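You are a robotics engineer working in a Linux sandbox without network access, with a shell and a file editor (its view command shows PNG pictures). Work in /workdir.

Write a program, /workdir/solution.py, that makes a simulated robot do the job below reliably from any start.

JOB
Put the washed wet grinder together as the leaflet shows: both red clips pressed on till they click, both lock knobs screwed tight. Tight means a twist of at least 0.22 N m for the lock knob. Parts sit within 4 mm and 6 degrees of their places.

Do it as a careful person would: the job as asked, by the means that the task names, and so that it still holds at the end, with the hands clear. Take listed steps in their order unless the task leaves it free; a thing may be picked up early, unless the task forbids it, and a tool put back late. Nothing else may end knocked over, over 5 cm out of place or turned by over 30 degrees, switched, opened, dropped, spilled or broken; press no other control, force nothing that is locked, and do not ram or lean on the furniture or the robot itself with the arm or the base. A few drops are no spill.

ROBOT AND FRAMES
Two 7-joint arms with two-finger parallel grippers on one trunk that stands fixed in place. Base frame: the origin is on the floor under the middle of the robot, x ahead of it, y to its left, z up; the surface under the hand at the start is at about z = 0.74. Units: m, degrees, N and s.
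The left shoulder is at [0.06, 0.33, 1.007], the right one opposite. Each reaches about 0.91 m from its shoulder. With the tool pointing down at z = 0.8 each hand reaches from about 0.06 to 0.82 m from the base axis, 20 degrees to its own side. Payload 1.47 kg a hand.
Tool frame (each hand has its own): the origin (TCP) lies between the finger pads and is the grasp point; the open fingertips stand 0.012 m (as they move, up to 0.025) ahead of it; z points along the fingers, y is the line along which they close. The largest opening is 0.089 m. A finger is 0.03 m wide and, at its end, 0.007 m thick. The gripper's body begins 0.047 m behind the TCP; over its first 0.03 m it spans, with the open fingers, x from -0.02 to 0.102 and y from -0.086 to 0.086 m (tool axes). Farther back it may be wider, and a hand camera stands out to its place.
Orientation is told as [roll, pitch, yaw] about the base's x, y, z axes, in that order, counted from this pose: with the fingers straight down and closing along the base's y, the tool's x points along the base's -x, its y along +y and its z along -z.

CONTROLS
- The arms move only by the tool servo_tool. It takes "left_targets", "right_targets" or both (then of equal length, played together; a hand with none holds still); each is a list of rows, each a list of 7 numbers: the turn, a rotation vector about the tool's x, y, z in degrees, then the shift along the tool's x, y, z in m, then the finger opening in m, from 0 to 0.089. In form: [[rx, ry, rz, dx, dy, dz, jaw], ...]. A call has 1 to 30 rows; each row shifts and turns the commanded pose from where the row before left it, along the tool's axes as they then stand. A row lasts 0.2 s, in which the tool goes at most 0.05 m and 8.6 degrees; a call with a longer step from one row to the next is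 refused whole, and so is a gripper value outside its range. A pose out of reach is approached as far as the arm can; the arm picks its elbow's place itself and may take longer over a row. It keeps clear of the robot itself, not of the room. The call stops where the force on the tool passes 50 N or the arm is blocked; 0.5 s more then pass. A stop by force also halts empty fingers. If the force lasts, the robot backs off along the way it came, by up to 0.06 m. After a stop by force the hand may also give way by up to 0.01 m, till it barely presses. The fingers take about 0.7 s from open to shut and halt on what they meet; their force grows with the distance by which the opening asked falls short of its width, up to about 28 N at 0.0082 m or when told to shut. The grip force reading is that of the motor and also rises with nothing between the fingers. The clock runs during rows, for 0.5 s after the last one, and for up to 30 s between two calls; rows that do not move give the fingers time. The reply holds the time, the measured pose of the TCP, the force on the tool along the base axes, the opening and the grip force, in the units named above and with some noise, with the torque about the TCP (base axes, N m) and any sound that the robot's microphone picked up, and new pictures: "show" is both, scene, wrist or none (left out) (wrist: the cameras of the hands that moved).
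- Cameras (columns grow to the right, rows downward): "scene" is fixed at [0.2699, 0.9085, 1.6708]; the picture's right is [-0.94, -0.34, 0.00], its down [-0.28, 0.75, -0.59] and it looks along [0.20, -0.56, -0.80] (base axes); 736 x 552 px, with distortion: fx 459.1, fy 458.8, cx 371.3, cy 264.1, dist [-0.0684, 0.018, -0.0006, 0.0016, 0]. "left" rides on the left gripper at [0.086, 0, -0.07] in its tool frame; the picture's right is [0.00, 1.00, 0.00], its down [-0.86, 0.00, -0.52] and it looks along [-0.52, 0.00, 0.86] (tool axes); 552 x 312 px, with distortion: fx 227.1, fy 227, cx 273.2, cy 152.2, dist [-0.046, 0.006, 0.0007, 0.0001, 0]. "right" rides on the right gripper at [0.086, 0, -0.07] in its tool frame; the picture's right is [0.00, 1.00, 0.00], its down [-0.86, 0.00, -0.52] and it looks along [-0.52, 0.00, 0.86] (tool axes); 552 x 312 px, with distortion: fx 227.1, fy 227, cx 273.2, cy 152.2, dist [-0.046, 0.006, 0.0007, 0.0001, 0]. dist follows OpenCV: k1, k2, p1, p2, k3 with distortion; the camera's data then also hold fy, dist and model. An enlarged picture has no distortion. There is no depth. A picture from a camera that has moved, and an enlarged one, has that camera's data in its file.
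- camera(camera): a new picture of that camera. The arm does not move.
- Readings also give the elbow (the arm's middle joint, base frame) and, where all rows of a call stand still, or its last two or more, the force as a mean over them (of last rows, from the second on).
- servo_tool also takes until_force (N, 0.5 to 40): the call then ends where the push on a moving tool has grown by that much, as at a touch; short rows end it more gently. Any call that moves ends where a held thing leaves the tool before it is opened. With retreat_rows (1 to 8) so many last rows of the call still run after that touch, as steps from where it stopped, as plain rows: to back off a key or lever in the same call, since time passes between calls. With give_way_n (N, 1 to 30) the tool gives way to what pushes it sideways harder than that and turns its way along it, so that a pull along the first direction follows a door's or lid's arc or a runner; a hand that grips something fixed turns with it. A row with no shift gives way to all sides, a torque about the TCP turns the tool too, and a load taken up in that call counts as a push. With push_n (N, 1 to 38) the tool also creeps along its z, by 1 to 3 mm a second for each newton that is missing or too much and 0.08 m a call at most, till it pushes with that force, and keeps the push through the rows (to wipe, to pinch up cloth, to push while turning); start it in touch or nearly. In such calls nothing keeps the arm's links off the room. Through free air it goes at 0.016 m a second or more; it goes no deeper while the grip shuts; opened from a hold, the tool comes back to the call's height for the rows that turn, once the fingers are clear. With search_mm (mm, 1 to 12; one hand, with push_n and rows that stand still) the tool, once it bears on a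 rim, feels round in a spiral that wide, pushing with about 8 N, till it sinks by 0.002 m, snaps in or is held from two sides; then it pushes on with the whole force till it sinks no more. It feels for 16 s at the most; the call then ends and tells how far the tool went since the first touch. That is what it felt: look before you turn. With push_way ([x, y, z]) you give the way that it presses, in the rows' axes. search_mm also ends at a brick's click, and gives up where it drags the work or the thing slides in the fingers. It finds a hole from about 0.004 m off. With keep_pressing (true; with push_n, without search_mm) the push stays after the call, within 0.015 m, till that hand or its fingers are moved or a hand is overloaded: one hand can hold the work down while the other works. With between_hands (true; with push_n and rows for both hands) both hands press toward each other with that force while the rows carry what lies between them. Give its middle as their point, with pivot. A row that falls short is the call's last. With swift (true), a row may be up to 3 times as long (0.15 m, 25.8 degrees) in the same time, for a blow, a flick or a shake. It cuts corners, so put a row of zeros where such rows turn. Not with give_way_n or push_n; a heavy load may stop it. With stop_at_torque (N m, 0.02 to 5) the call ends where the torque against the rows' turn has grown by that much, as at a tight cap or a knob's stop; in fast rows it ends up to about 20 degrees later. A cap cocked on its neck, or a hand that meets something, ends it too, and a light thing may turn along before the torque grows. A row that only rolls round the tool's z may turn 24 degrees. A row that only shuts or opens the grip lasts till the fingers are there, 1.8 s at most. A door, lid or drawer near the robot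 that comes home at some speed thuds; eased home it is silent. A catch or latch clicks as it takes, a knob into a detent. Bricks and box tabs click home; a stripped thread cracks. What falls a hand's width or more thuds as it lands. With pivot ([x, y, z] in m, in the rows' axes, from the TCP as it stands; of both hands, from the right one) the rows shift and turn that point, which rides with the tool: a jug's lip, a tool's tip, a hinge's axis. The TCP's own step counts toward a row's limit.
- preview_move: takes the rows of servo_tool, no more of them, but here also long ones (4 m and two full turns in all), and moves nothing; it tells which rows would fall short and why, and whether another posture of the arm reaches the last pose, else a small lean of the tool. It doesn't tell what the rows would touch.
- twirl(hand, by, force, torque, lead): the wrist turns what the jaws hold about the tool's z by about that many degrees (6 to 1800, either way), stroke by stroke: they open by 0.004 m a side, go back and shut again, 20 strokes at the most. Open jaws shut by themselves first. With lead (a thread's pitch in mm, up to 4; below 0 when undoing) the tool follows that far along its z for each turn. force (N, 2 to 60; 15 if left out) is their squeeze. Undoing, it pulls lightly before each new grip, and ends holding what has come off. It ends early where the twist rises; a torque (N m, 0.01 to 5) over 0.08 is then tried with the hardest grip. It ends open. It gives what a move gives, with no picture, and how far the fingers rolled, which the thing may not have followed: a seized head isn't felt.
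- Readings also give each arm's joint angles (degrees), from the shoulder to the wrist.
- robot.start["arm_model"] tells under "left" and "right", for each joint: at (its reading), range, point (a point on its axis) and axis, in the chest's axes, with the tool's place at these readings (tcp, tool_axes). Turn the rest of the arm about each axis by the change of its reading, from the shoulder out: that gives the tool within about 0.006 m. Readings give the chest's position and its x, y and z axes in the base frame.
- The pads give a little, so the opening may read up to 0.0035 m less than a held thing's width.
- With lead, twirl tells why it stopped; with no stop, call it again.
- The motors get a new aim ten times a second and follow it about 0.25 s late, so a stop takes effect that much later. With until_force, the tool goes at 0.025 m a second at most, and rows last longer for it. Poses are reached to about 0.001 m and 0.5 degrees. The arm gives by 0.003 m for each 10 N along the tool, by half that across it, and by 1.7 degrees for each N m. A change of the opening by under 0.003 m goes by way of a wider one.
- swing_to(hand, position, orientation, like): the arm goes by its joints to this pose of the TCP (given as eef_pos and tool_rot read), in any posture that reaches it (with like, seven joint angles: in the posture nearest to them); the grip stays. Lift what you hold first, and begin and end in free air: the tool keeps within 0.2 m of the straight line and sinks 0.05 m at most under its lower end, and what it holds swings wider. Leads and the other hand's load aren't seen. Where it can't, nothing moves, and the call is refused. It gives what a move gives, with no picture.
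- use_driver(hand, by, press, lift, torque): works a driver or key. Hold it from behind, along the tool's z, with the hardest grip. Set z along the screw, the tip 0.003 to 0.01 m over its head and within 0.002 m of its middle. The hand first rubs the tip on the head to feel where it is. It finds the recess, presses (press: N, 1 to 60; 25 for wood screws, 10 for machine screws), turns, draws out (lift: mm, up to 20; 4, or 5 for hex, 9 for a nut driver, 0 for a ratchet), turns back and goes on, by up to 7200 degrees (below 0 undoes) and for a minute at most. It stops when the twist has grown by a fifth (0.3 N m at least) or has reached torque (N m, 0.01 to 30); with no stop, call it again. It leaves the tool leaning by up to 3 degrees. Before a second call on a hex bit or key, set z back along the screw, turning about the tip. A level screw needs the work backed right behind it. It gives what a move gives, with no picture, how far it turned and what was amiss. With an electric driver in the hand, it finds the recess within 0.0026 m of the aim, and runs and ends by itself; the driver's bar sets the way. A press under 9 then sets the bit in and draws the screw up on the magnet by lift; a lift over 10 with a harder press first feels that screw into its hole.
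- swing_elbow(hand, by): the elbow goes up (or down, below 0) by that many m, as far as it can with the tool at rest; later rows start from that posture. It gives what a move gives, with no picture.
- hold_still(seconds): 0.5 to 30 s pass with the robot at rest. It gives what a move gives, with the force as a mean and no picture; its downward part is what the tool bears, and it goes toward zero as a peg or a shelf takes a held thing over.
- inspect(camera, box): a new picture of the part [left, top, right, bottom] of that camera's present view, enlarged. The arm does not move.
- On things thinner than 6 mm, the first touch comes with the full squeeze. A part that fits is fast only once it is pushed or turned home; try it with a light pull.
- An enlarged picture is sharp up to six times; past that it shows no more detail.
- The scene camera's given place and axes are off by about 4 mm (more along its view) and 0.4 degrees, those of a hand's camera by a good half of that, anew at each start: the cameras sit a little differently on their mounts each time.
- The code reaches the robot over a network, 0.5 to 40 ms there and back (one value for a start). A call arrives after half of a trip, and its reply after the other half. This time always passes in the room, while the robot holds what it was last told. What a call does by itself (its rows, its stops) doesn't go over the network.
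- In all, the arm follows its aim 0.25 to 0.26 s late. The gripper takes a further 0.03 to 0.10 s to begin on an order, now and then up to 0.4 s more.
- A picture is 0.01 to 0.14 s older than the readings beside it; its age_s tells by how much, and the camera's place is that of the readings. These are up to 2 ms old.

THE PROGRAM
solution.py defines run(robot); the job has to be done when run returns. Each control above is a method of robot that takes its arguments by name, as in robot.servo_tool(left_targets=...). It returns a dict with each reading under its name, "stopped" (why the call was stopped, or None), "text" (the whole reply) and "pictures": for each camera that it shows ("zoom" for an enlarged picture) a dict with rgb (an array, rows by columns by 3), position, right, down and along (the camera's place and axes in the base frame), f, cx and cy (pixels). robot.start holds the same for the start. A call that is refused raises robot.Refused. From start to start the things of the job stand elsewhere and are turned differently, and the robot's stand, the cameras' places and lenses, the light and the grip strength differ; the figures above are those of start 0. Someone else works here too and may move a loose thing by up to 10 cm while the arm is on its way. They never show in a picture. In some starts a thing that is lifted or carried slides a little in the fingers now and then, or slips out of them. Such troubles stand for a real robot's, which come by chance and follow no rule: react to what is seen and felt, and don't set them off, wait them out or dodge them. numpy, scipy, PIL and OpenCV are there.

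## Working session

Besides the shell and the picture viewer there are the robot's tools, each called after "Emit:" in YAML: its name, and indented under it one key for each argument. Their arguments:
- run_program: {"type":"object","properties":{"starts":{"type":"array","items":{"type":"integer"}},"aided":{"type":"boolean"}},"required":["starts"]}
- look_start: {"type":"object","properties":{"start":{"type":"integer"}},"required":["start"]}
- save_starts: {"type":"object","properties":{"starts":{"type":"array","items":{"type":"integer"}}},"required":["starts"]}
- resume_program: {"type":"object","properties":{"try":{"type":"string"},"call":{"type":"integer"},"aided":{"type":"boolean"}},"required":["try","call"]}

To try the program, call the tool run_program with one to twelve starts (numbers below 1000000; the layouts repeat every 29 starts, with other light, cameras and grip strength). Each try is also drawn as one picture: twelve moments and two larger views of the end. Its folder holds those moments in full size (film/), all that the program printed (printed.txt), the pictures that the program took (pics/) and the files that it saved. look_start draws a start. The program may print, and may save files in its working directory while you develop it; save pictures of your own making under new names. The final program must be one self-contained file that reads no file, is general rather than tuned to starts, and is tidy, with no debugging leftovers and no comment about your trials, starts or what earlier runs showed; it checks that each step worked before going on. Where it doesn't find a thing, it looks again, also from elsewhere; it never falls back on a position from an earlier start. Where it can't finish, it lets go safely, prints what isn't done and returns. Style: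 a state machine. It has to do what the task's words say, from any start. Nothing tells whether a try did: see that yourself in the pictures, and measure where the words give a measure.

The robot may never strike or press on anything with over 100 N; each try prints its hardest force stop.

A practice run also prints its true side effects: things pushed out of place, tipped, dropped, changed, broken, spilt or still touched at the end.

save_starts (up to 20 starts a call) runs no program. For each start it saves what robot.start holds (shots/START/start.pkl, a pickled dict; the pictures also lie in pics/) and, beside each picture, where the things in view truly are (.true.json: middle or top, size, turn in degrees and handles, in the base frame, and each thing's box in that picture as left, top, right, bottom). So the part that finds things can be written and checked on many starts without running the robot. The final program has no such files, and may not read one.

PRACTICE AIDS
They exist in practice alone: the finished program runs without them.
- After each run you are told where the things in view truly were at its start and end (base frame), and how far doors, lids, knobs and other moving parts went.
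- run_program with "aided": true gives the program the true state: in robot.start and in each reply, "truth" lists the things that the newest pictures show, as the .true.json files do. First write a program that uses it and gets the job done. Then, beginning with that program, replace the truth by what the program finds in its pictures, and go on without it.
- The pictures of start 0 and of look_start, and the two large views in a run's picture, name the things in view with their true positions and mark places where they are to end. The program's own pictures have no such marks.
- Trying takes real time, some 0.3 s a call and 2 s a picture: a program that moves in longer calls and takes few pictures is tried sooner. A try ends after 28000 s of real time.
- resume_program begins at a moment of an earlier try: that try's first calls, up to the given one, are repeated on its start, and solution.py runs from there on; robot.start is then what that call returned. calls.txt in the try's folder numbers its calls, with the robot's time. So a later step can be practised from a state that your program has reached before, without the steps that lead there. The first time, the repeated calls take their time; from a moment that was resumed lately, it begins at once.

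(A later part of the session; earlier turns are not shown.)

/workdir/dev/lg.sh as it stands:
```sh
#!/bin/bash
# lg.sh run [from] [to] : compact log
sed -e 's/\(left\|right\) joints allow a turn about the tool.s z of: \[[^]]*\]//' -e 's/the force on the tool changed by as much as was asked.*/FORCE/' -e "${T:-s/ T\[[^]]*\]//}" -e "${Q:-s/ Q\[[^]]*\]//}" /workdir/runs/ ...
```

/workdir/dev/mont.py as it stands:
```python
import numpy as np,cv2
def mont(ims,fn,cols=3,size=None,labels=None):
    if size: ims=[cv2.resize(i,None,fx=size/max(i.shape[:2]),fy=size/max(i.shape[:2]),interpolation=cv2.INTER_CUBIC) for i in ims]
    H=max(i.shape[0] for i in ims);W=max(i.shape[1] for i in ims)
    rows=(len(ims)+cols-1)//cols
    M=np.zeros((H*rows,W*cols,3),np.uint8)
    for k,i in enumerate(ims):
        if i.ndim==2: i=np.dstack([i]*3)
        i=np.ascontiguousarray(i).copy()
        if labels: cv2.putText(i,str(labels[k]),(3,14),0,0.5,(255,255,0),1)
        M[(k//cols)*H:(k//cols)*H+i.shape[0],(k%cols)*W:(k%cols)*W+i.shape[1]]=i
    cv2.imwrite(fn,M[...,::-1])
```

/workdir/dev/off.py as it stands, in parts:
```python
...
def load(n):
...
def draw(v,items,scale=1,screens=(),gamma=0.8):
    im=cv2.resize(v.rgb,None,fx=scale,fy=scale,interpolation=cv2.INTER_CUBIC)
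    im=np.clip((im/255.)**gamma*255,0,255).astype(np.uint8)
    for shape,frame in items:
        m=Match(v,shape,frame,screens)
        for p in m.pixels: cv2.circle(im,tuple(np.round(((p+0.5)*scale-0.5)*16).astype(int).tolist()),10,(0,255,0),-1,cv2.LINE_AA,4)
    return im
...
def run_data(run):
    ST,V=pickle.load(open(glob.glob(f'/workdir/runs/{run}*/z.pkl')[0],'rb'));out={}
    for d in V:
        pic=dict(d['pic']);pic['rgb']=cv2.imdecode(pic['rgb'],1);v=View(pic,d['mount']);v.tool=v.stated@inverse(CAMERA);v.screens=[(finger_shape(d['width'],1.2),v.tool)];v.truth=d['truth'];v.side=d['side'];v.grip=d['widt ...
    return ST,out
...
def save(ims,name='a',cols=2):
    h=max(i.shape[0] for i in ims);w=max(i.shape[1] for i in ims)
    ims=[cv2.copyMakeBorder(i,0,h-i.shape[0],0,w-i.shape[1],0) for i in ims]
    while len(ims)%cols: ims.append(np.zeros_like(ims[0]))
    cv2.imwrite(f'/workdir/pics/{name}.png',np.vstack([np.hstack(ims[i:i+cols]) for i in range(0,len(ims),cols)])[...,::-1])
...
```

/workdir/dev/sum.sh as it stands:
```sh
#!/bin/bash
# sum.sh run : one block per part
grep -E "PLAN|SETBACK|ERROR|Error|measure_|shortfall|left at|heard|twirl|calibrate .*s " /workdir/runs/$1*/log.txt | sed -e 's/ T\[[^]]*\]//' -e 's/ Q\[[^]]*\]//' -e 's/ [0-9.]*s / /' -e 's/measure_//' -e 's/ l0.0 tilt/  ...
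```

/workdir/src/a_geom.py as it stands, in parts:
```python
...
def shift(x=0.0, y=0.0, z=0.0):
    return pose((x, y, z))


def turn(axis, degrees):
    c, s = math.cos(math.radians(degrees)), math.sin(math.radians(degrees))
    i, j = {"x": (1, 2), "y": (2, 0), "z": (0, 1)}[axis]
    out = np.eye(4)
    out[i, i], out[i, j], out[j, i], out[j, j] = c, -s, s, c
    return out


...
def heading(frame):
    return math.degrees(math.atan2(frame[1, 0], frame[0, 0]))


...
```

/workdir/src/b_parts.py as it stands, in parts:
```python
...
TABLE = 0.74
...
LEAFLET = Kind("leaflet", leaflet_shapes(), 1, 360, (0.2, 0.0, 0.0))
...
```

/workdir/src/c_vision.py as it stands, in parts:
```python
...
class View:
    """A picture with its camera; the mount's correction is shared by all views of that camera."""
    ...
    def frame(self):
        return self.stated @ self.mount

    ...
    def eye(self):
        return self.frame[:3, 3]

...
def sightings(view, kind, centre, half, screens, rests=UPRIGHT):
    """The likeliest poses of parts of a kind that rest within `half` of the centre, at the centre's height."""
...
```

```bash
cd /workdir; export OMP_NUM_THREADS=1 OPENBLAS_NUM_THREADS=1; sed -n 1,58p runs/023_start1/log.txt | grep -vE "servo|swing" | cut -c1-170; cat > /tmp/a1.py <<'E'
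exec(open('/workdir/dev/off.py').read())
ST,V=run_data('023_start1/')
E
cat > /tmp/a1.py <<'E'
exec(open('/workdir/dev/off.py').read())
import os
ST,V=run_data('023_start1')
print(glob.glob('/workdir/runs/023_start1*/z.pkl'))
print([(n,v.side,v.width) for n,v in V.items() if n<57])
E
python /tmp/a1.py
```

```text
== survey #0 n0 real 0 cpu 2
 sight_closely 0.1s leaflet 0.44 q0.72 m1.9 s0.31 [604.4 159.2 -0.0] h-90.3 l0.0 
 sight_closely 0.2s grinder base 0.77 q0.77 m0.7 s0.80 [448.1 234.7 -0.0] h-90.1 l0.0 true [450.0 229.0 0.0] h-90.0 l0.0 tilt0
 sight_closely 0.2s grinder drum 0.73 q0.76 m0.5 s0.73 [347.2 502.9 0.0] h-1.0 l0.0 true [349.0 497.0 0.0] h-72.0 l0.0 tilt0
 sight_closely 0.2s drum lid 0.86 q0.86 m0.7 s0.92 [636.0 580.4 0.0] h0.5 l0.0 true [638.0 575.0 0.0] h-77.0 l0.0 tilt0
 sight_closely 0.4s roller cradle 0.61 q0.61 m0.6 s1.00 [309.2 -98.7 -0.0] h82.7 l0.0 true [311.0 -105.0 0.0] h-97.0 l0.0 tilt0
 sight_closely 0.2s red clip 0.79 q0.79 m0.6 s1.00 [301.1 126.2 -0.0] h143.8 l0.0 true [304.0 121.0 0.0] h-37.0 l0.0 tilt0
 sight_closely 0.2s red clip 0.77 q0.77 m0.5 s1.00 [289.0 79.3 -0.0] h125.6 l0.0 true [291.0 74.0 0.0] h-55.0 l0.0 tilt0
 sight_closely 0.2s black coupler 0.87 q0.87 m0.2 s1.00 [279.1 301.1 0.0] h88.7 l0.0 true [282.0 296.0 0.0] h89.0 l0.0 tilt0
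 sight_closely 0.8s roller stone 0.12 q0.23 m2.6 s0.80 [290.0 -232.2 -0.0] h109.2 l0.0 true [364.0 -374.0 0.0] h-84.0 l0.0 tilt0
 sight_closely 0.2s white bush 0.91 q0.91 m1.1 s1.00 [233.4 214.3 -0.0] h3.2 l0.0 true [236.0 209.0 0.0] h97.0 l0.0 tilt0
 scan 22.5s ['lock arm', 'green wiper', 'lock knob', 'roller stone']
 sight_closely 0.1s leaflet 0.42 q0.68 m0.7 s0.28 [638.1 155.6 -0.0] h-73.6 l0.0 
 sight_closely 0.2s green wiper 0.73 q0.73 m0.7 s1.00 [453.8 718.0 0.0] h-125.0 l0.0 true [459.0 720.0 0.0] h-125.0 l0.0 tilt0
 sight_closely 0.5s green wiper 0.70 q0.72 m1.7 s1.00 [343.5 684.0 0.0] h67.6 l0.0 true [348.3 683.9 0.0] h68.0 l0.0 tilt0
 scan 5.4s ['lock arm', 'lock knob', 'roller stone']
 sight_closely 0.1s leaflet 0.53 q0.73 m1.0 s0.39 [708.2 116.3 0.0] h-68.2 l0.0 
 sight_closely 0.2s lock knob 0.08 q0.24 m3.1 s0.82 [810.6 908.9 0.0] h-2.1 l0.0 true [360.0 -278.0 0.0] h11.0 l0.0 tilt0
 scan 3.6s ['lock arm', 'lock knob', 'roller stone']
 sight_closely 0.2s lock arm 0.81 q0.81 m0.3 s1.00 [637.9 -250.2 -0.0] h-180.0 l0.0 true [639.5 -257.0 0.0] h180.0 l0.0 tilt0
 sight_closely 0.1s lock knob 0.69 q0.69 m1.3 s1.00 [357.5 -272.3 0.0] h-2.8 l0.0 true [360.0 -278.0 0.0] h11.0 l0.0 tilt0
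 sight_closely 0.1s lock knob 0.67 q0.67 m0.8 s0.92 [270.9 -237.0 0.0] h-1.1 l0.0 true [273.0 -242.0 0.0] h176.0 l0.0 tilt0
 sight_closely 0.2s roller stone 0.64 q0.64 m1.2 s1.00 [481.8 -85.0 -0.0] h34.3 l0.0 true [484.0 -90.0 0.0] h-146.0 l0.0 tilt0
 sight_closely 0.8s roller stone 0.35 q0.35 m1.5 s1.00 [696.4 44.6 -0.0] h16.4 l0.0 true [484.0 -90.0 0.0] h-146.0 l0.0 tilt0
 scan 6.2s ['roller stone']
 scan 3.4s ['roller stone']
 sight_closely 0.7s roller stone 0.49 q0.49 m0.5 s1.00 [363.7 -373.7 -0.0] h95.4 l0.0 true [364.0 -374.0 0.0] h-84.0 l0.0 tilt0
 scan 3.7s []
== calibrate #1 n56 real 310 cpu 50
['/workdir/runs/023_start1/z.pkl', '/workdir/runs/023_start11/z.pkl', '/workdir/runs/023_start12/z.pkl', '/workdir/runs/023_start10/z.pkl']
[(10, 'left', 552), (11, 'left', 552), (12, 'left', 552), (13, 'left', 552), (14, 'left', 552), (15, 'left', 552), (16, 'left', 552), (17, 'left', 552), (18, 'left', 552), (19, 'left', 552), (20, 'left', 552), (24, 'left', 552), (25, 'left', 552), (26, 'left', 552), (27, 'left', 552), (31, 'left', 552), (32, 'left', 552), (33, 'left', 552), (37, 'left', 552), (38, 'left', 552), (39, 'left', 552), (40, 'left', 552), (41, 'left', 552), (42, 'left', 552), (51, 'right', 552), (55, 'right', 552), (56, 'right', 552)]
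```

```bash
cd /workdir; export OMP_NUM_THREADS=1 OPENBLAS_NUM_THREADS=1; sed -i "s#/workdir/runs/{run}\*/z.pkl#/workdir/runs/{run}/z.pkl#" dev/off.py dev/build.py; sed -i 's#runs/$1\*/log#runs/$1/log#' dev/sum.sh dev/lg.sh; cat > /tmp/a1.py <<'E'
exec(open('/workdir/dev/off.py').read())
ST,V=run_data('023_start1')
full=[n for n,v in V.items() if n<57 and v.lens[0]]
print(full)
T=shift(0.6442,0.1534,TABLE)@turn('z',-74);W=shift(0.7082,0.1163,TABLE)@turn('z',-68.2)
ims=[draw(V[n],[(LEAFLET.look,T),(LEAFLET.look,W)]) for n in full[:4]]
sc=pickle.load(open('/workdir/shots/1/start.pkl','rb'))['pictures']['scene']
v=View(sc,np.eye(4));ims.append(draw(v,[(LEAFLET.look,T)]))
for g in sightings(v, LEAFLET, np.array([0.7, 0.15, TABLE]), 0.4, []): print(g.score,g.frame[:3,3],heading(g.frame))
save(ims)
E
python /tmp/a1.py
```

```text
[10, 24, 31, 37, 51, 55]
0.5244845151901245 [0.64775884 0.16535362 0.74      ] -73.89222340270456
0.3277576267719269 [0.35234303 0.16531255 0.74      ] -89.56730913030523
```

View /workdir/pics/a.png

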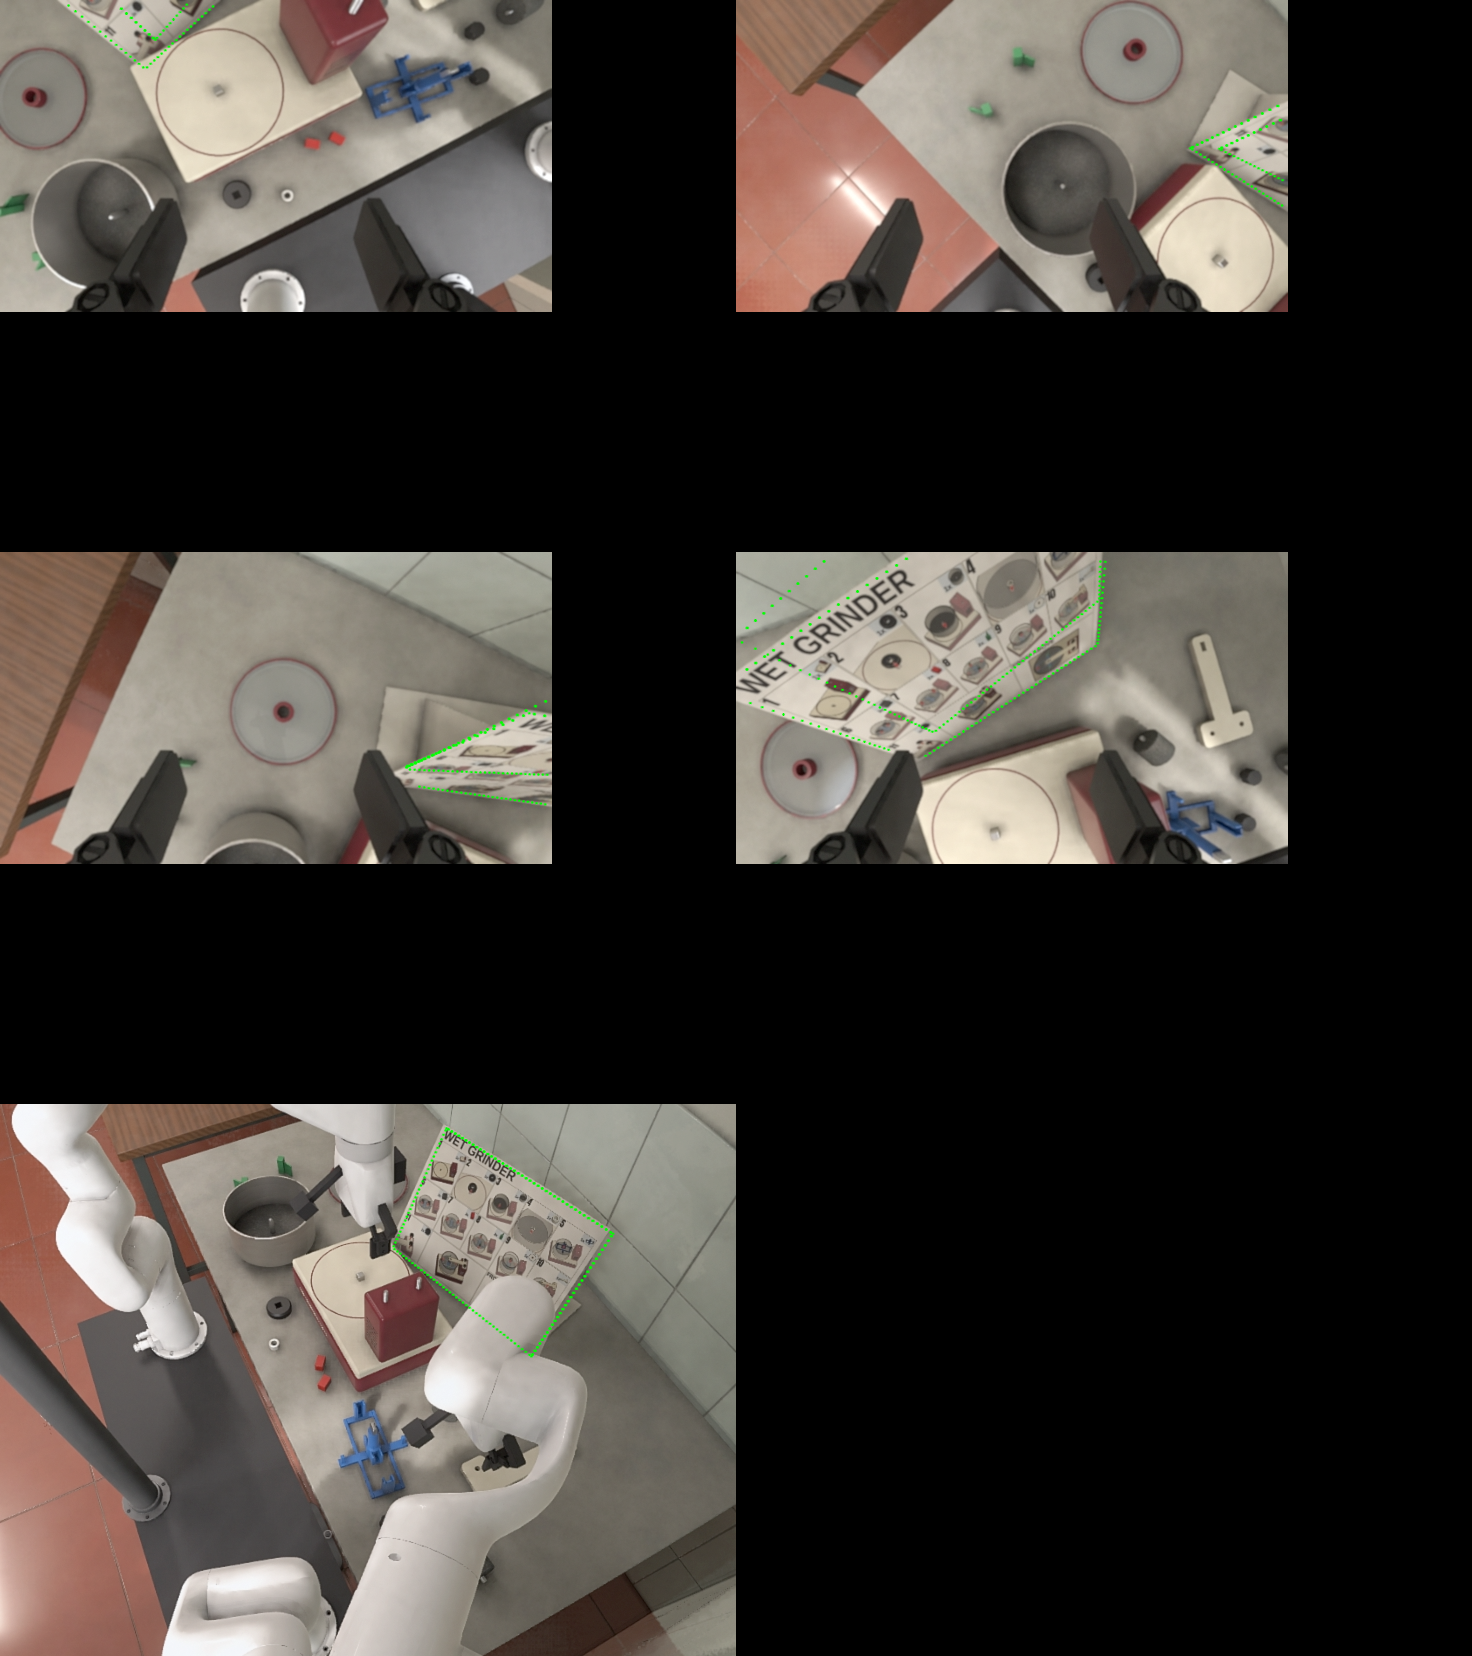

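```bash
cd /workdir; W=150 dev/sum.sh 023_start12 | sed -n 1,175p | grep -vE "^ (support|grip) " | cut -c1-140
```

```text
 calibrate True [0.47 0.82 0.78 0.87 0.52 0.81 0.41 0.81 0.78 0.84 0.34 0.8 ] mount [2.7 -1.1 7.0][-0.1 0.0 0.2] base [498.8 180.1 0.0] h-90
 calibrate True [0.44 0.81 0.8  0.83 0.51 0.82 0.52 0.81 0.82 0.79 0.56 0.83] mount [3.5 1.2 -6.6][-0.1 0.1 0.2] base [498.8 180.1 0.0] h-90
 PLAN black coupler left cost 2.3 pitch 0  from [334.9 179.3 0.0] h94.2 to [498.9 180.0 85.0] h180.0 l0.1
 slide [0.81 0.82] slide [-0.0 0.0 0.0][-0.0 -0.0 0.0] at [498.0 180.8 120.6] h-179.8 l0.3 true [499.0 181.0 120.0] h-179.0 t0
 shortfall 0.1
 left at [499.3 180.0 85.0] h179.8 l0.3 off [-0.2 -0.1 0.1][0.0 0.1 -0.2]
 fitted [0.84] [499.1 179.9 84.8] h179.3 l0.3 true [500.0 180.0 85.0] h-180.0 t0
 PLAN grinder drum left cost 0.5 pitch 0  from [373.7 486.5 0.0] h135.4 to [498.9 180.0 87.0] h135.0 l0.1
 slide [0.01 0.06 0.12 0.05 0.16 0.04 0.04] slide [-0.3 1.7 -12.4][0.1 0.2 0.7] at [478.9 197.7 186.0] h136.4 l58.3 true [452.0 223.0 58.0] 
 shortfall 5.2
!! SETBACK the drum met something above its place
 slide [0.13 0.16 0.27 0.12 0.62] slide [1.1 3.8 -10.9][2.9 -0.5 -1.3] at [350.3 502.7 92.5] h133.6 l57.9 true [319.0 536.0 -29.0] h-114.0 t
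 shortfall -1.4
 left at [373.3 484.2 0.7] h136.2 l0.4 off [-0.6 -0.4 0.7][-0.0 0.1 -0.0]
 PLAN grinder drum left cost 1.1 pitch 0  from [372.4 483.2 -0.1] h91.2 to [498.9 180.0 87.0] h135.0 l0.1
 slide [0.37 0.62] slide [-0.0 0.8 -0.6][-0.1 0.2 0.5] at [470.4 206.6 193.0] h136.0 l58.0 true [438.0 239.0 98.0] h-56.0 t58
 shortfall -1.3
 left at [500.8 181.6 87.0] h135.0 l0.6 off [-0.6 -2.1 0.1][-0.4 0.4 -0.0]
 fitted [0.7] [500.2 180.6 86.7] h134.2 l0.3 true [501.0 181.0 87.0] h-52.0 t0
 PLAN white bush left cost 4.9 pitch 0  from [317.4 22.4 -0.0] h0.4 to [498.9 180.0 114.0] h45.0 l0.1
 slide [0.69 0.69] slide [0.0 -0.0 0.0][0.0 0.0 -0.0] at [498.9 179.8 177.7] h44.9 l0.3 true [500.0 179.0 178.0] h-165.0 t0
 shortfall 0.1
 left at [500.5 180.4 113.7] h45.0 l0.3 off [0.1 -0.6 0.1][0.0 -0.1 0.0]
 fitted [0.85] [500.0 180.3 113.6] h44.9 l1.0 true [501.0 180.0 114.0] h-164.0 t0
 PLAN roller cradle left cost 0.0 pitch 0  from [336.7 -133.4 0.0] h90.7 to [500.1 180.7 119.6] h90.0 l0.1
 slide [0.25 0.25 0.34 0.23 0.25 0.19 0.22] slide [-0.5 0.2 -4.0][0.2 0.5 0.7] at [499.8 179.4 170.1] h90.8 l0.7 true [501.0 180.0 170.0] h-
 shortfall -0.1
 left at [500.8 180.1 119.4] h90.1 l0.3 off [-0.6 -0.8 -0.1][-0.0 0.0 0.1]
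 fitted [0.32] [501.2 179.9 119.9] h89.9 l0.4 true [502.0 181.0 120.0] h-86.0 t0
 PLAN roller stone right cost 4.7 pitch 0  from [341.7 -352.4 -0.0] h6.1 to [499.9 131.7 113.4] h89.9 l0.1
 slide [0.55 0.55] slide [0.0 -0.0 0.0][-0.0 -0.0 -0.0] at [499.3 132.8 179.5] h90.0 l0.3 true [500.0 133.0 179.0] h-89.0 t0
 shortfall 45.2
 slide [0.56 0.57] slide [0.0 -0.0 0.0][0.0 -0.0 -0.0] at [500.2 131.8 159.2] h90.5 l0.8 true [501.0 132.0 158.0] h-89.0 t1
 slide [0.56 0.57] slide [0.0 -0.0 0.0][0.0 -0.0 -0.0] at [500.3 131.9 158.3] h90.5 l0.9 true [501.0 132.0 158.0] h-89.0 t1
 slide [0.46 0.48 0.32 0.44 0.22 0.4  0.31] slide [0.0 -0.0 0.0][0.0 -0.0 -0.0] at [500.8 128.4 114.6] h89.9 l1.9 true [501.0 130.0 114.0] h
 shortfall 0.8
 left at [500.8 128.4 114.6] h89.9 l1.9 off [-3.6 -0.7 0.8][-0.7 2.0 -0.6]
 fitted [0.62] [500.8 129.0 113.6] h90.4 l0.8 true [501.0 130.0 114.0] h-89.0 t0
 PLAN roller stone right cost 8.9 pitch 27 RELAY from [672.0 -12.8 0.0] h84.4 to [393.2 -152.4 0.0] h90.0
!! SETBACK stopped in row 8 (right hand): the held thing left the tool; the commanded pose is now the measured one
!! SETBACK no way was found to grip the roller stone
 PLAN roller stone right cost 5.4 pitch 0 RELAY from [695.9 -160.6 -0.0] h73.9 to [393.2 -152.4 0.0] h90.0
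 slide [0.66 0.65] slide [0.0 -0.0 0.0][0.0 -0.0 0.0] at [393.1 -152.0 22.8] h89.9 l0.3 true [393.0 -153.0 11.0] h-90.0 t38
 shortfall 0.5
 left at [392.9 -152.3 0.5] h90.4 l0.3 off [0.1 0.2 0.5][-0.0 -0.1 0.4]
 PLAN roller stone left cost 2.8 pitch 0  from [389.7 -152.5 -0.0] h91.8 to [499.2 230.1 114.2] h90.5 l0.7
 slide [0.37 0.59] slide [0.5 -0.2 -1.5][-0.0 0.5 -0.1] at [499.7 230.1 178.1] h90.5 l0.6 true [501.0 230.0 167.0] h-89.0 t45
 shortfall -0.7
 left at [499.5 229.4 113.5] h90.5 l0.3 off [0.7 -0.0 -0.7][-0.0 0.3 -0.1]
 fitted [0.7] [499.0 229.7 112.5] h90.7 l0.7 true [500.0 229.0 102.0] h-89.0 t45
 PLAN red clip left cost 2.9 pitch 0  from [306.3 64.5 -0.0] h102.9 to [501.0 100.2 172.8] h90.6 l0.2
 slide [0.91 0.92] slide [0.0 0.0 0.0][0.0 0.0 -0.0] at [501.1 100.5 203.5] h90.6 l0.4 true [502.0 101.0 204.0] h91.0 t0
  515 t793 servo l n11 {'until_force': 6} p[500.3 101.9 200.4] F[0.5 -0.1 1.3] w27.1 g27 heard: snap | stopped in row 11 (left hand): the fo
 shortfall -1.0
 left at [500.8 100.5 171.4] h90.5 l0.3 off [-0.1 0.1 -1.0][0.0 -0.0 -0.1]
 fitted [0.8] [500.3 99.8 172.1] h90.6 l2.4 true [501.0 101.0 172.0] h91.0 t1
 PLAN red clip right cost 5.2 pitch 24  from [273.2 259.3 -0.0] h-175.4 to [499.4 259.1 172.6] h-89.5 l0.2
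!! SETBACK the arm fell short
 PLAN red clip right cost 7.1 pitch 12  from [273.2 259.1 -0.0] h-176.1 to [499.4 259.1 172.6] h90.5 l0.2
!! SETBACK stopped in row 2 (right hand): the held thing left the tool; the commanded pose is now the measured one
 PLAN red clip left cost 7.1 pitch 12  from [256.6 259.6 -0.0] h-175.4 to [499.4 259.1 172.6] h-89.5 l0.2
 slide [0.16 0.45 0.79] slide [3.7 0.1 -4.2][0.1 -7.9 0.1] at [499.5 255.5 200.6] h-89.4 l7.7 true [500.0 259.0 203.0] h95.0 t91
 shortfall 2.3
 slide [0.81 0.92] slide [-2.6 0.0 1.6][0.0 5.6 -0.2] at [498.8 261.4 177.8] h-89.9 l6.7 true [499.0 261.0 177.0] h92.0 t100
 slide [0.88 0.88] slide [-0.0 0.0 0.0][0.0 -0.0 0.0] at [500.3 261.1 174.3] h-89.8 l6.4 true [501.0 260.0 174.0] h90.0 t100
 shortfall 0.4
!! SETBACK the clip didn't click
 slide [0.6  0.79] slide [2.6 -0.0 -1.2][-0.0 -5.4 0.1] at [251.3 260.7 21.9] h-175.1 l5.5 true [255.0 261.0 24.0] h7.0 t93
 shortfall -1.1
 left at [256.8 259.3 -1.2] h-175.6 l0.5 off [0.2 0.8 -1.2][-0.2 0.1 -0.2]
 PLAN red clip right cost 5.1 pitch 0 RELAY from [260.6 259.8 -0.0] h-175.5 to [293.2 -2.4 0.0] h-135.0
 slide [0.75 0.9 ] slide [0.0 0.9 -1.4][-0.7 0.0 0.0] at [293.5 -2.4 19.8] h-134.9 l0.9 true [293.0 -1.0 21.0] h100.0 t90
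 shortfall -1.0
 left at [293.6 -1.9 -1.0] h-134.9 l0.3 off [-0.6 -0.0 -1.0][0.1 0.1 0.1]
 PLAN red clip left cost 2.0 pitch 0  from [292.6 0.0 0.0] h-136.0 to [499.5 259.2 173.9] h-89.7 l0.9
 slide [0.83 0.86] slide [0.0 -0.0 0.0][-0.0 0.0 -0.0] at [499.5 259.0 206.5] h-89.6 l1.2 true [501.0 258.0 206.0] h71.0 t91
 shortfall 4.9
 slide [0.84 0.89] slide [1.2 0.0 -0.7][-0.0 -3.7 -0.3] at [499.9 258.9 176.6] h-89.5 l3.6 true [501.0 259.0 177.0] h-75.0 t90
 slide [0.9  0.89] slide [0.0 -0.0 0.0][0.0 -0.0 0.0] at [500.8 259.4 174.7] h-89.4 l3.6 true [502.0 260.0 175.0] h-46.0 t90
 shortfall 1.9
!! SETBACK the clip didn't click
 slide [0.74 0.75] slide [0.0 -0.0 0.0][0.0 0.0 -0.0] at [294.3 1.4 21.8] h-133.8 l0.5 true [296.0 1.0 22.0] h46.0 t93
 shortfall -0.4
 left at [292.7 2.1 -0.4] h-133.8 l0.5 off [-0.3 -1.6 -0.4][-0.1 -0.1 0.3]
 PLAN red clip left cost 2.0 pitch 0  from [293.6 2.3 -0.0] h-134.2 to [499.1 259.9 172.9] h-89.4 l0.1
!! SETBACK stopped in row 7 (left hand): the held thing left the tool; the commanded pose is now the measured one
 PLAN red clip left cost 5.1 pitch 0  from [278.2 -17.0 -0.0] h27.3 to [499.1 259.9 172.9] h90.6 l0.1
 slide [0.87 0.87] slide [-0.0 -0.0 0.0][0.0 -0.0 -0.0] at [498.6 259.8 204.3] h90.7 l0.4 true [499.0 260.0 204.0] h91.0 t180
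 shortfall 4.0
 slide [0.92 0.92] slide [-0.0 -0.0 0.0][0.0 0.0 0.0] at [499.7 259.0 176.9] h89.7 l0.4 true [500.0 259.0 177.0] h90.0 t180
 slide [0.87 0.89] slide [-0.0 -0.0 0.0][0.0 0.0 -0.0] at [500.7 258.8 175.1] h89.7 l0.4 true [501.0 259.0 175.0] h90.0 t180
 slide [ 0.34  0.34  0.21  0.26 -0.19  0.29  0.35] slide [-0.0 -0.0 0.0][-0.0 0.0 -0.0] at [501.0 257.2 173.6] h89.7 l0.5 true [501.0 257.0 
 shortfall 0.6
!! SETBACK the clip didn't click
 slide [0.88 0.87] slide [-0.0 -0.0 0.0][-0.0 -0.0 0.0] at [277.2 -16.4 20.4] h26.8 l0.6 true [278.0 -16.0 20.0] h27.0 t180
 shortfall 0.1
 left at [277.9 -18.3 0.0] h26.8 l0.5 off [-1.0 -1.0 0.1][-0.1 0.1 0.0]
 PLAN red clip left cost 6.8 pitch 24  from [277.0 -17.8 -0.0] h26.8 to [499.9 259.1 173.0] h89.8 l0.1
 slide [0.77 0.81] slide [-0.4 0.0 -1.7][-0.0 -1.8 0.2] at [500.1 259.1 203.9] h90.0 l1.8 true [501.0 259.0 206.0] h90.0 t179
 shortfall 2.3
 slide [0.74 0.71] slide [-0.0 0.0 0.0][0.0 0.0 -0.0] at [499.7 260.7 175.5] h89.2 l0.4 true [501.0 261.0 177.0] h89.0 t178
 slide [0.83 0.82] slide [-0.0 0.0 0.0][0.0 0.0 0.0] at [500.8 260.1 173.5] h89.2 l0.5 true [502.0 261.0 175.0] h89.0 t178
 shortfall 0.3
!! SETBACK the clip didn't click
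 slide [0.83 0.75] slide [-0.0 0.0 0.0][-0.0 0.0 -0.0] at [275.3 -16.2 22.9] h27.5 l0.6 true [277.0 -16.0 24.0] h27.0 t178
 shortfall -1.7
 left at [277.7 -16.9 -1.8] h28.1 l0.5 off [0.2 -0.9 -1.7][0.2 0.1 0.4]
 PLAN red clip right cost 5.1 pitch 0 RELAY from [277.9 -16.7 -0.0] h27.4 l0.1 to [293.2 -2.4 0.0] h90.0
 slide [0.9  0.85] slide [0.0 0.0 0.0][0.0 0.0 -0.0] at [293.2 -2.1 22.7] h89.8 l0.3 true [292.0 -2.0 23.0] h90.0 t180
 shortfall -0.4
 left at [293.3 -1.9 -0.4] h89.9 l0.3 off [0.5 -0.1 -0.4][0.0 -0.0 -0.1]
 PLAN red clip left cost 2.0 pitch 0  from [292.4 -2.1 0.0] h89.9 to [499.8 259.9 173.2] h89.4
 slide [0.23 0.88] slide [-1.0 -0.0 -1.7][-0.0 5.2 -0.3] at [499.7 258.5 202.9] h89.0 l5.2 true [501.0 260.0 203.0] h90.0 t180
 shortfall 5.4
 slide [0.61 0.61] slide [-0.0 -0.0 0.0][0.0 0.0 0.0] at [500.8 258.6 178.4] h88.7 l0.4 true [502.0 259.0 177.0] h89.0 t175
 slide [0.45 0.45 0.2  0.44 0.14 0.19 0.47] slide [-0.0 -0.0 0.0][0.0 -0.0 -0.0] at [502.5 258.0 175.4] h88.7 l0.4 true [503.0 258.0 175.0] 
 slide [0.62 0.57] slide [-0.0 -0.0 0.0][0.0 -0.0 0.0] at [494.7 255.1 173.8] h88.8 l0.5 true [496.0 255.0 173.0] h89.0 t175
 shortfall 0.7
!! SETBACK the clip didn't click
 slide [0.88 0.86] slide [-0.0 -0.0 0.0][-0.0 0.0 0.0] at [291.6 -1.4 21.7] h90.1 l0.6 true [292.0 -1.0 21.0] h91.0 t175
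 shortfall 0.7
 left at [291.5 -1.2 0.6] h90.1 l0.5 off [0.8 -0.1 0.6][-0.0 0.1 0.1]
 PLAN red clip left cost 2.7 pitch 0  from [291.4 0.0 -0.0] h90.6 to [500.7 258.9 173.1] h88.7 l0.1
 slide [0.87 0.84] slide [-0.0 -0.0 0.0][-0.0 0.0 0.0] at [501.2 259.7 204.3] h88.9 l0.4 true [502.0 259.0 204.0] h89.0 t180
 shortfall 5.7
 slide [0.91 0.92] slide [-0.0 -0.0 0.0][0.0 -0.0 0.0] at [501.1 258.1 177.1] h89.9 l1.2 true [502.0 258.0 177.0] h91.0 t179
 slide [0.92 0.92] slide [-0.0 -0.0 0.0][0.0 -0.0 -0.0] at [502.0 257.9 175.2] h90.0 l1.3 true [503.0 258.0 175.0] h91.0 t179
 slide [0.91 0.92] slide [-0.0 -0.0 0.0][0.0 0.0 -0.0] at [494.9 257.5 173.2] h89.9 l1.2 true [496.0 258.0 173.0] h90.0 t179
 shortfall 1.8
!! SETBACK the clip didn't click
```

```bash
cd /workdir; for r in runs/02[23]*; do grep -B7 "held thing left" $r/log.txt | grep -E "^==|servo|PLAN" | sed -e 's/ T\[[^]]*\]//' -e 's/ Q\[[^]]*\]//' | cut -c1-150 | sed "s#^#${r#runs/} #" | grep -B3 "stopped in row"; done | head -70; for r in runs/02[23]*; do echo $r $(grep -c "== lift" $r/log.txt) slides: $(grep measure_slide $r/log.txt | grep -oP "slide \[[-0-9. ]*\]\[[-0-9. ]*\]" | awk -F'[][ ]+' '{d=sqrt($2^2+$3^2+$4^2); if(d>1.3) printf "%.1f ", d}'); done
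```

```text
022_start14 == lift #49 n275 real 672 cpu 138
022_start14   276 t438 servo r n4  p[575.3 -184.9 67.3] F[0.7 -0.6 -3.7] w55.9 g28 
022_start14 == carry #50 n276 real 674 cpu 138
022_start14   277 t440 servo r n9  p[458.5 -138.5 120.5] F[-0.5 1.4 -0.3] w0.0 g21 stopped in row 8 (right hand): the held thing left the tool; the commanded pose
023_start10 == lift #94 n525 real 1374 cpu 150
023_start10   526 t691 servo r n4  p[437.4 -384.2 68.0] F[0.7 0.0 -3.7] w55.6 g25 
023_start10 == carry #95 n526 real 1376 cpu 150
023_start10   527 t693 servo r n15  p[436.8 -259.4 144.4] F[-0.4 1.7 -0.1] w0.1 g21 stopped in row 7 (right hand): the held thing left the tool; the commanded pos
023_start12 == lift #77 n372 real 1183 cpu 131
023_start12   373 t547 servo r n4  p[676.5 -22.5 72.3] F[-0.1 0.4 -2.7] w55.4 g28 
023_start12 == carry #78 n373 real 1184 cpu 131
023_start12   374 t550 servo r n19  p[649.0 -37.5 262.4] F[0.8 -0.3 2.9] w0.0 g23 stopped in row 8 (right hand): the held thing left the tool; the commanded pose 
--
023_start12 == lift #122 n550 real 1659 cpu 203
023_start12   551 t848 servo r n4  p[282.7 261.6 57.7] F[0.0 0.7 -0.6] w27.0 g0 
023_start12 == carry #123 n551 real 1662 cpu 203
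023_start12   552 t849 servo r n18  p[282.6 261.4 60.0] F[0.5 1.1 1.3] w0.0 g22 stopped in row 2 (right hand): the held thing left the tool; the commanded pose is
--
023_start12 == lift #175 n701 real 2022 cpu 223
023_start12   702 t1048 servo l n4  p[291.6 0.1 53.8] F[0.2 0.3 -0.4] w27.3 g28 
023_start12 == carry #176 n702 real 2024 cpu 223
023_start12   703 t1051 servo l n17  p[338.8 28.7 213.3] F[0.4 1.0 0.8] w0.1 g23 stopped in row 7 (left hand): the held thing left the tool; the commanded pose is
023_start5 == lift #48 n266 real 832 cpu 96
023_start5   267 t380 servo r n4  p[457.2 -118.7 67.8] F[0.3 -0.2 -2.5] w55.6 g28 
023_start5 == carry #49 n267 real 834 cpu 96
023_start5   268 t382 servo r n30  p[464.6 -105.1 248.1] F[-0.6 0.2 3.4] w0.0 g23 stopped in row 7 (right hand): the held thing left the tool; the commanded pose
runs/022_start0 16 slides: 1.4
runs/022_start14 17 slides: 2.9 1.5 1.6 1.6
runs/023_start1 1 slides: 1.6
runs/023_start10 9 slides: 1.9 3.4 2.1 1.8 1.4
runs/023_start11 17 slides:
runs/023_start12 20 slides: 12.5 11.6 4.0 1.6 5.6 3.1 2.9 1.7 1.4 1.7 2.0
runs/023_start2 16 slides: 1.7 4.2
runs/023_start3 18 slides: 1.6 1.6
runs/023_start4 14 slides:
runs/023_start5 17 slides: 1.9 1.7
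runs/023_start6 18 slides: 5.0 5.5 1.7 6.2 8.6 2.6 1.9
runs/023_start7 18 slides: 4.0 1.7 5.9 1.4 1.6
runs/023_start8 20 slides:
runs/023_start9 2 slides: 6.1
```

```bash
cd /workdir; for n in 2 3 6 7 8 11; do echo "--- $n"; awk '/PLAN red clip/{p=1} /PLAN green/{p=0} p' runs/023_start$n/log.txt | grep -E "PLAN|SETBACK|until_force': [568]|push_n|shortfall|measure_slide|measure_fitted|left at" | sed -e 's/ T\[[^]]*\]//' -e 's/ Q\[[^]]*\]//' -e 's/stopped in row \([0-9]*\).*/stop\1/' -e 's/measure_//' -e "s/{'until_force': /uf/"| cut -c1-150 | head -24; done
```

```text
--- 2
--- 3
--- 6
--- 7
--- 8
--- 11
```

```bash
cd /workdir; for n in 2 3 6 7 8 11; do echo "--- $n"; awk '/PLAN.*red clip/{p=1} /PLAN.*green/{p=0} p' runs/023_start$n/log.txt | grep -E "PLAN|SETBACK|until_force': [568]|push_n|shortfall|measure_slide|measure_fitted" | sed -e 's/ T\[[^]]*\]//' -e 's/ Q\[[^]]*\]//' -e 's/stopped in row \([0-9]*\).*/stop\1/' -e 's/measure_//' -e "s/{'until_force': /uf/" -e 's/ [0-9.]*s / /' -e 's/ servo / /' | cut -c1-140 | grep -B9 -A1 "SETBACK" | head -22; done
```

```text
--- 2
 slide [0.86 0.93] slide [-0.3 -0.0 0.1][0.0 1.9 -0.3] at [500.4 255.0 204.3] h90.0 l1.8 true [500.0 256.0 204.0] h90.0 l0.0 tilt0
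  377 t544 l n11 uf6} p[501.5 250.8 205.3] F[-0.4 0.2 2.1] w26.9 g27 stop9
 shortfall 3.0
 slide [0.93 0.93] slide [-0.0 0.0 0.0][0.0 0.0 0.0] at [501.0 255.0 176.2] h90.1 l0.4 true [501.0 256.0 176.0] h90.0 l0.0 tilt2
  381 t548 l n10 {'push_n': 8, 'push_way': [0.03141075907812829, -0.0034889289894660456, 0.9995004710297251], 'give_way_n': 2} p[501.9 251.0
 slide [0.59 0.59] slide [-0.0 0.0 0.0][-0.0 0.0 -0.0] at [501.7 255.4 173.8] h90.1 l0.4 true [502.0 256.0 174.0] h90.0 l0.0 tilt2
 shortfall 0.2
  384 t551 l n9 uf5} p[502.6 250.5 203.3] F[0.3 0.3 4.5] w26.9 g27 stop7
  385 t553 l n9 uf8} p[502.0 251.3 203.1] F[0.3 -1.4 6.0] w26.9 g27 stop9
!! SETBACK the clip didn't click
 slide [0.9 0.9] slide [-0.0 0.0 0.0][-0.0 -0.0 0.0] at [297.6 -24.0 21.9] h110.5 l0.6 true [298.0 -23.0 22.0] h111.0 l0.0 tilt2
--- 3
 shortfall -2.3
 fitted [0.89] [550.3 307.7 173.2] h92.1 l2.3 true [549.0 308.0 173.0] h92.0 l0.0 tilt0
 PLAN red clip right cost 5.2 pitch 0 RELAY from [380.3 50.2 -0.0] h88.4 l0.0 to [361.0 -62.8 0.0] h45.0 l0.0
 slide [0.89 0.93] slide [-0.0 0.7 0.6][1.3 -0.0 -0.2] at [360.9 -63.2 22.5] h44.7 l1.2 true [360.0 -62.0 22.0] h-135.0 l0.0 tilt0
  449 t661 r n7 uf6} p[360.5 -61.8 29.6] F[0.0 -0.5 1.1] w16.8 g28 stop4
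 shortfall 1.0
 PLAN red clip left cost 2.0 pitch 0  from [361.7 -62.4 0.0] h44.7 l0.0 to [552.2 149.1 175.0] h90.8 l0.2
 slide [0.9  0.91] slide [0.0 -0.0 0.0][-0.0 0.0 0.0] at [551.7 148.7 205.4] h90.8 l0.4 true [551.0 148.0 206.0] h-89.0 l0.0 tilt0
  481 t703 l n11 uf6} p[551.9 149.4 199.4] F[-1.4 0.9 5.2] w27.2 g28 heard: snap
!! SETBACK the red clip met nothing at its place
 shortfall -4.4
--- 6
 slide [0.89 0.91] slide [0.0 0.0 0.0][-0.0 0.0 0.0] at [549.1 307.9 205.2] h-89.4 l0.4 true [550.0 308.0 205.0] h91.0 l0.0 tilt0
  612 t886 l n11 uf6} p[550.4 304.1 205.4] F[-0.4 0.3 2.8] w27.0 g21 stop9
 shortfall 3.0
 slide [0.94 0.95] slide [0.0 0.0 0.0][0.0 -0.0 -0.0] at [551.0 307.5 176.4] h-89.7 l0.4 true [551.0 308.0 177.0] h90.0 l0.0 tilt0
  616 t890 l n10 {'push_n': 8, 'push_way': [-0.0069812602979615525, 0.0034905663505110304, 0.9999695385116513], 'give_way_n': 2} p[551.9 304
 slide [0.94 0.95] slide [0.0 0.0 0.0][0.0 -0.0 0.0] at [552.3 307.9 174.5] h-89.7 l0.6 true [552.0 308.0 175.0] h90.0 l0.0 tilt1
 shortfall 1.0
  619 t893 l n9 uf5} p[551.8 303.3 204.0] F[0.3 -0.8 4.4] w27.0 g21 stop6
  620 t895 l n9 uf8} p[552.6 303.4 203.3] F[0.4 -0.7 5.2] w27.0 g21 stop9
!! SETBACK the clip didn't click
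 slide [0.84 0.87] slide [0.2 -0.0 0.0][0.0 -1.9 0.1] at [347.2 89.3 23.0] h-179.5 l1.7 true [347.0 90.0 23.0] h0.0 l0.0 tilt0
--- 7
 PLAN red clip right cost 3.7 pitch 0  from [227.3 148.7 -0.0] h15.9 l0.0 to [447.2 202.0 173.0] h-90.5 l0.2
 slide [0.61 0.64] slide [-1.2 -0.1 1.2][-0.0 1.4 -0.1] at [447.6 204.1 205.7] h-90.6 l1.7 true [449.0 204.0 205.0] h-91.0 l0.0 tilt1
  402 t582 r n11 uf6} p[448.5 204.1 198.3] F[-0.7 -0.6 1.0] w26.9 g28 heard: snap | stop11
 shortfall -2.2
 fitted [0.86] [447.6 201.2 172.9] h-91.6 l0.6 true [448.0 202.0 173.0] h-91.0 l0.0 tilt0
 PLAN red clip left cost 6.3 pitch 24  from [272.8 138.9 -0.0] h68.7 l0.0 to [449.4 360.3 173.9] h89.2 l0.2
 slide [0.51 0.86] slide [-0.6 0.3 -5.9][0.1 -0.9 -0.2] at [449.6 360.0 199.1] h88.8 l0.9 true [450.0 360.0 201.0] h-91.0 l0.0 tilt1
  444 t634 l n11 uf6} p[450.9 350.8 207.7] F[-0.7 -0.5 3.0] w26.6 g28 heard: snap
!! SETBACK the red clip met nothing at its place
 shortfall -5.2
 slide [0.79 0.85] slide [0.2 0.0 -1.4][-0.0 -3.2 0.0] at [272.1 137.8 20.1] h69.8 l3.3 true [273.0 138.0 23.0] h-110.0 l0.0 tilt0
  454 t649 l n7 uf6} p[270.3 130.6 38.2] F[0.3 -0.3 1.0] w26.6 g28 stop6
 shortfall -2.6
 PLAN red clip right cost 7.6 pitch 34  from [273.9 139.8 -0.0] h69.2 l0.0 to [449.4 361.2 174.0] h89.1 l0.2
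 slide [0.89 0.89] slide [-0.0 0.0 0.0][0.0 0.0 -0.0] at [449.1 359.3 204.4] h89.0 l0.4 true [449.0 359.0 205.0] h-91.0 l0.0 tilt0
  494 t699 r n11 uf6} p[448.7 348.4 204.4] F[0.8 0.8 3.7] w26.9 g28 heard: snap
!! SETBACK the red clip met nothing at its place
 shortfall -3.6
--- 8
 slide [0.65 0.66] slide [-0.0 0.0 0.0][-0.0 0.0 0.0] at [598.5 362.0 204.4] h90.3 l0.4 true [601.0 361.0 205.0] h-89.0 l0.0 tilt0
  392 t580 l n11 uf6} p[599.3 359.2 206.2] F[0.7 -0.2 2.1] w26.8 g28 stop9
 shortfall 3.9
 slide [0.67 0.67] slide [-0.0 0.0 0.0][0.0 0.0 -0.0] at [597.6 361.9 176.3] h90.8 l0.5 true [600.0 361.0 177.0] h-89.0 l0.0 tilt0
  396 t584 l n10 {'push_n': 8, 'push_way': [-0.003490651415223732, -0.0017453177327606357, 0.9999923845803572], 'give_way_n': 2} p[601.2 359
 slide [0.68 0.67] slide [-0.0 0.0 0.0][-0.0 -0.0 0.0] at [599.2 362.1 174.5] h90.9 l0.4 true [602.0 361.0 175.0] h-89.0 l0.0 tilt0
 shortfall 1.9
  399 t587 l n9 uf5} p[600.4 358.8 204.1] F[-0.3 -1.3 5.7] w26.8 g28 stop7
  400 t589 l n9 uf8} p[601.7 360.9 201.2] F[0.2 1.3 10.8] w26.8 g28 
!! SETBACK the clip didn't click
 slide [0.67 0.77] slide [-0.1 0.7 -0.3][0.1 1.7 0.5] at [400.6 122.3 22.9] h165.2 l1.8 true [402.0 124.0 23.0] h-15.0 l0.0 tilt0
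--- 11
 slide [0.61 0.61] slide [-0.0 -0.0 0.0][0.0 -0.0 -0.0] at [499.9 151.4 205.9] h-89.8 l0.3 true [502.0 153.0 206.0] h-89.0 l0.0 tilt1
  410 t593 l n11 uf6} p[502.7 165.2 208.6] F[0.1 0.6 2.7] w27.1 g28 stop9
 shortfall 3.7
 slide [0. 0. 0. 0. 0. 0. 0.] slide [-0.0 -0.0 0.0][-0.0 -0.0 -0.0] at [501.0 150.4 177.2] h-90.4 l0.4 true [503.0 152.0 177.0] h-90.0 l0.0 
  414 t597 l n10 {'push_n': 8, 'push_way': [0.41310442982454176, -0.00635771968518845, 0.9106614680877547], 'give_way_n': 2} p[503.4 164.9 2
 slide [0. 0. 0. 0. 0. 0. 0.] slide [-0.0 -0.0 0.0][-0.0 0.0 -0.0] at [502.1 150.0 175.2] h-90.3 l0.7 true [504.0 152.0 175.0] h-90.0 l0.0 t
 shortfall 1.4
  417 t600 l n9 uf5} p[504.6 165.6 207.1] F[0.2 1.6 4.1] w27.1 g28 stop8
  418 t602 l n9 uf8} p[503.4 165.2 207.3] F[0.9 1.0 3.9] w27.1 g28 stop9
!! SETBACK the clip didn't click
 slide [0.57 0.65] slide [-1.1 -0.1 0.2][0.1 0.5 -0.4] at [431.3 -12.2 23.0] h116.0 l0.8 true [431.0 -14.0 23.0] h117.0 l0.0 tilt1
```

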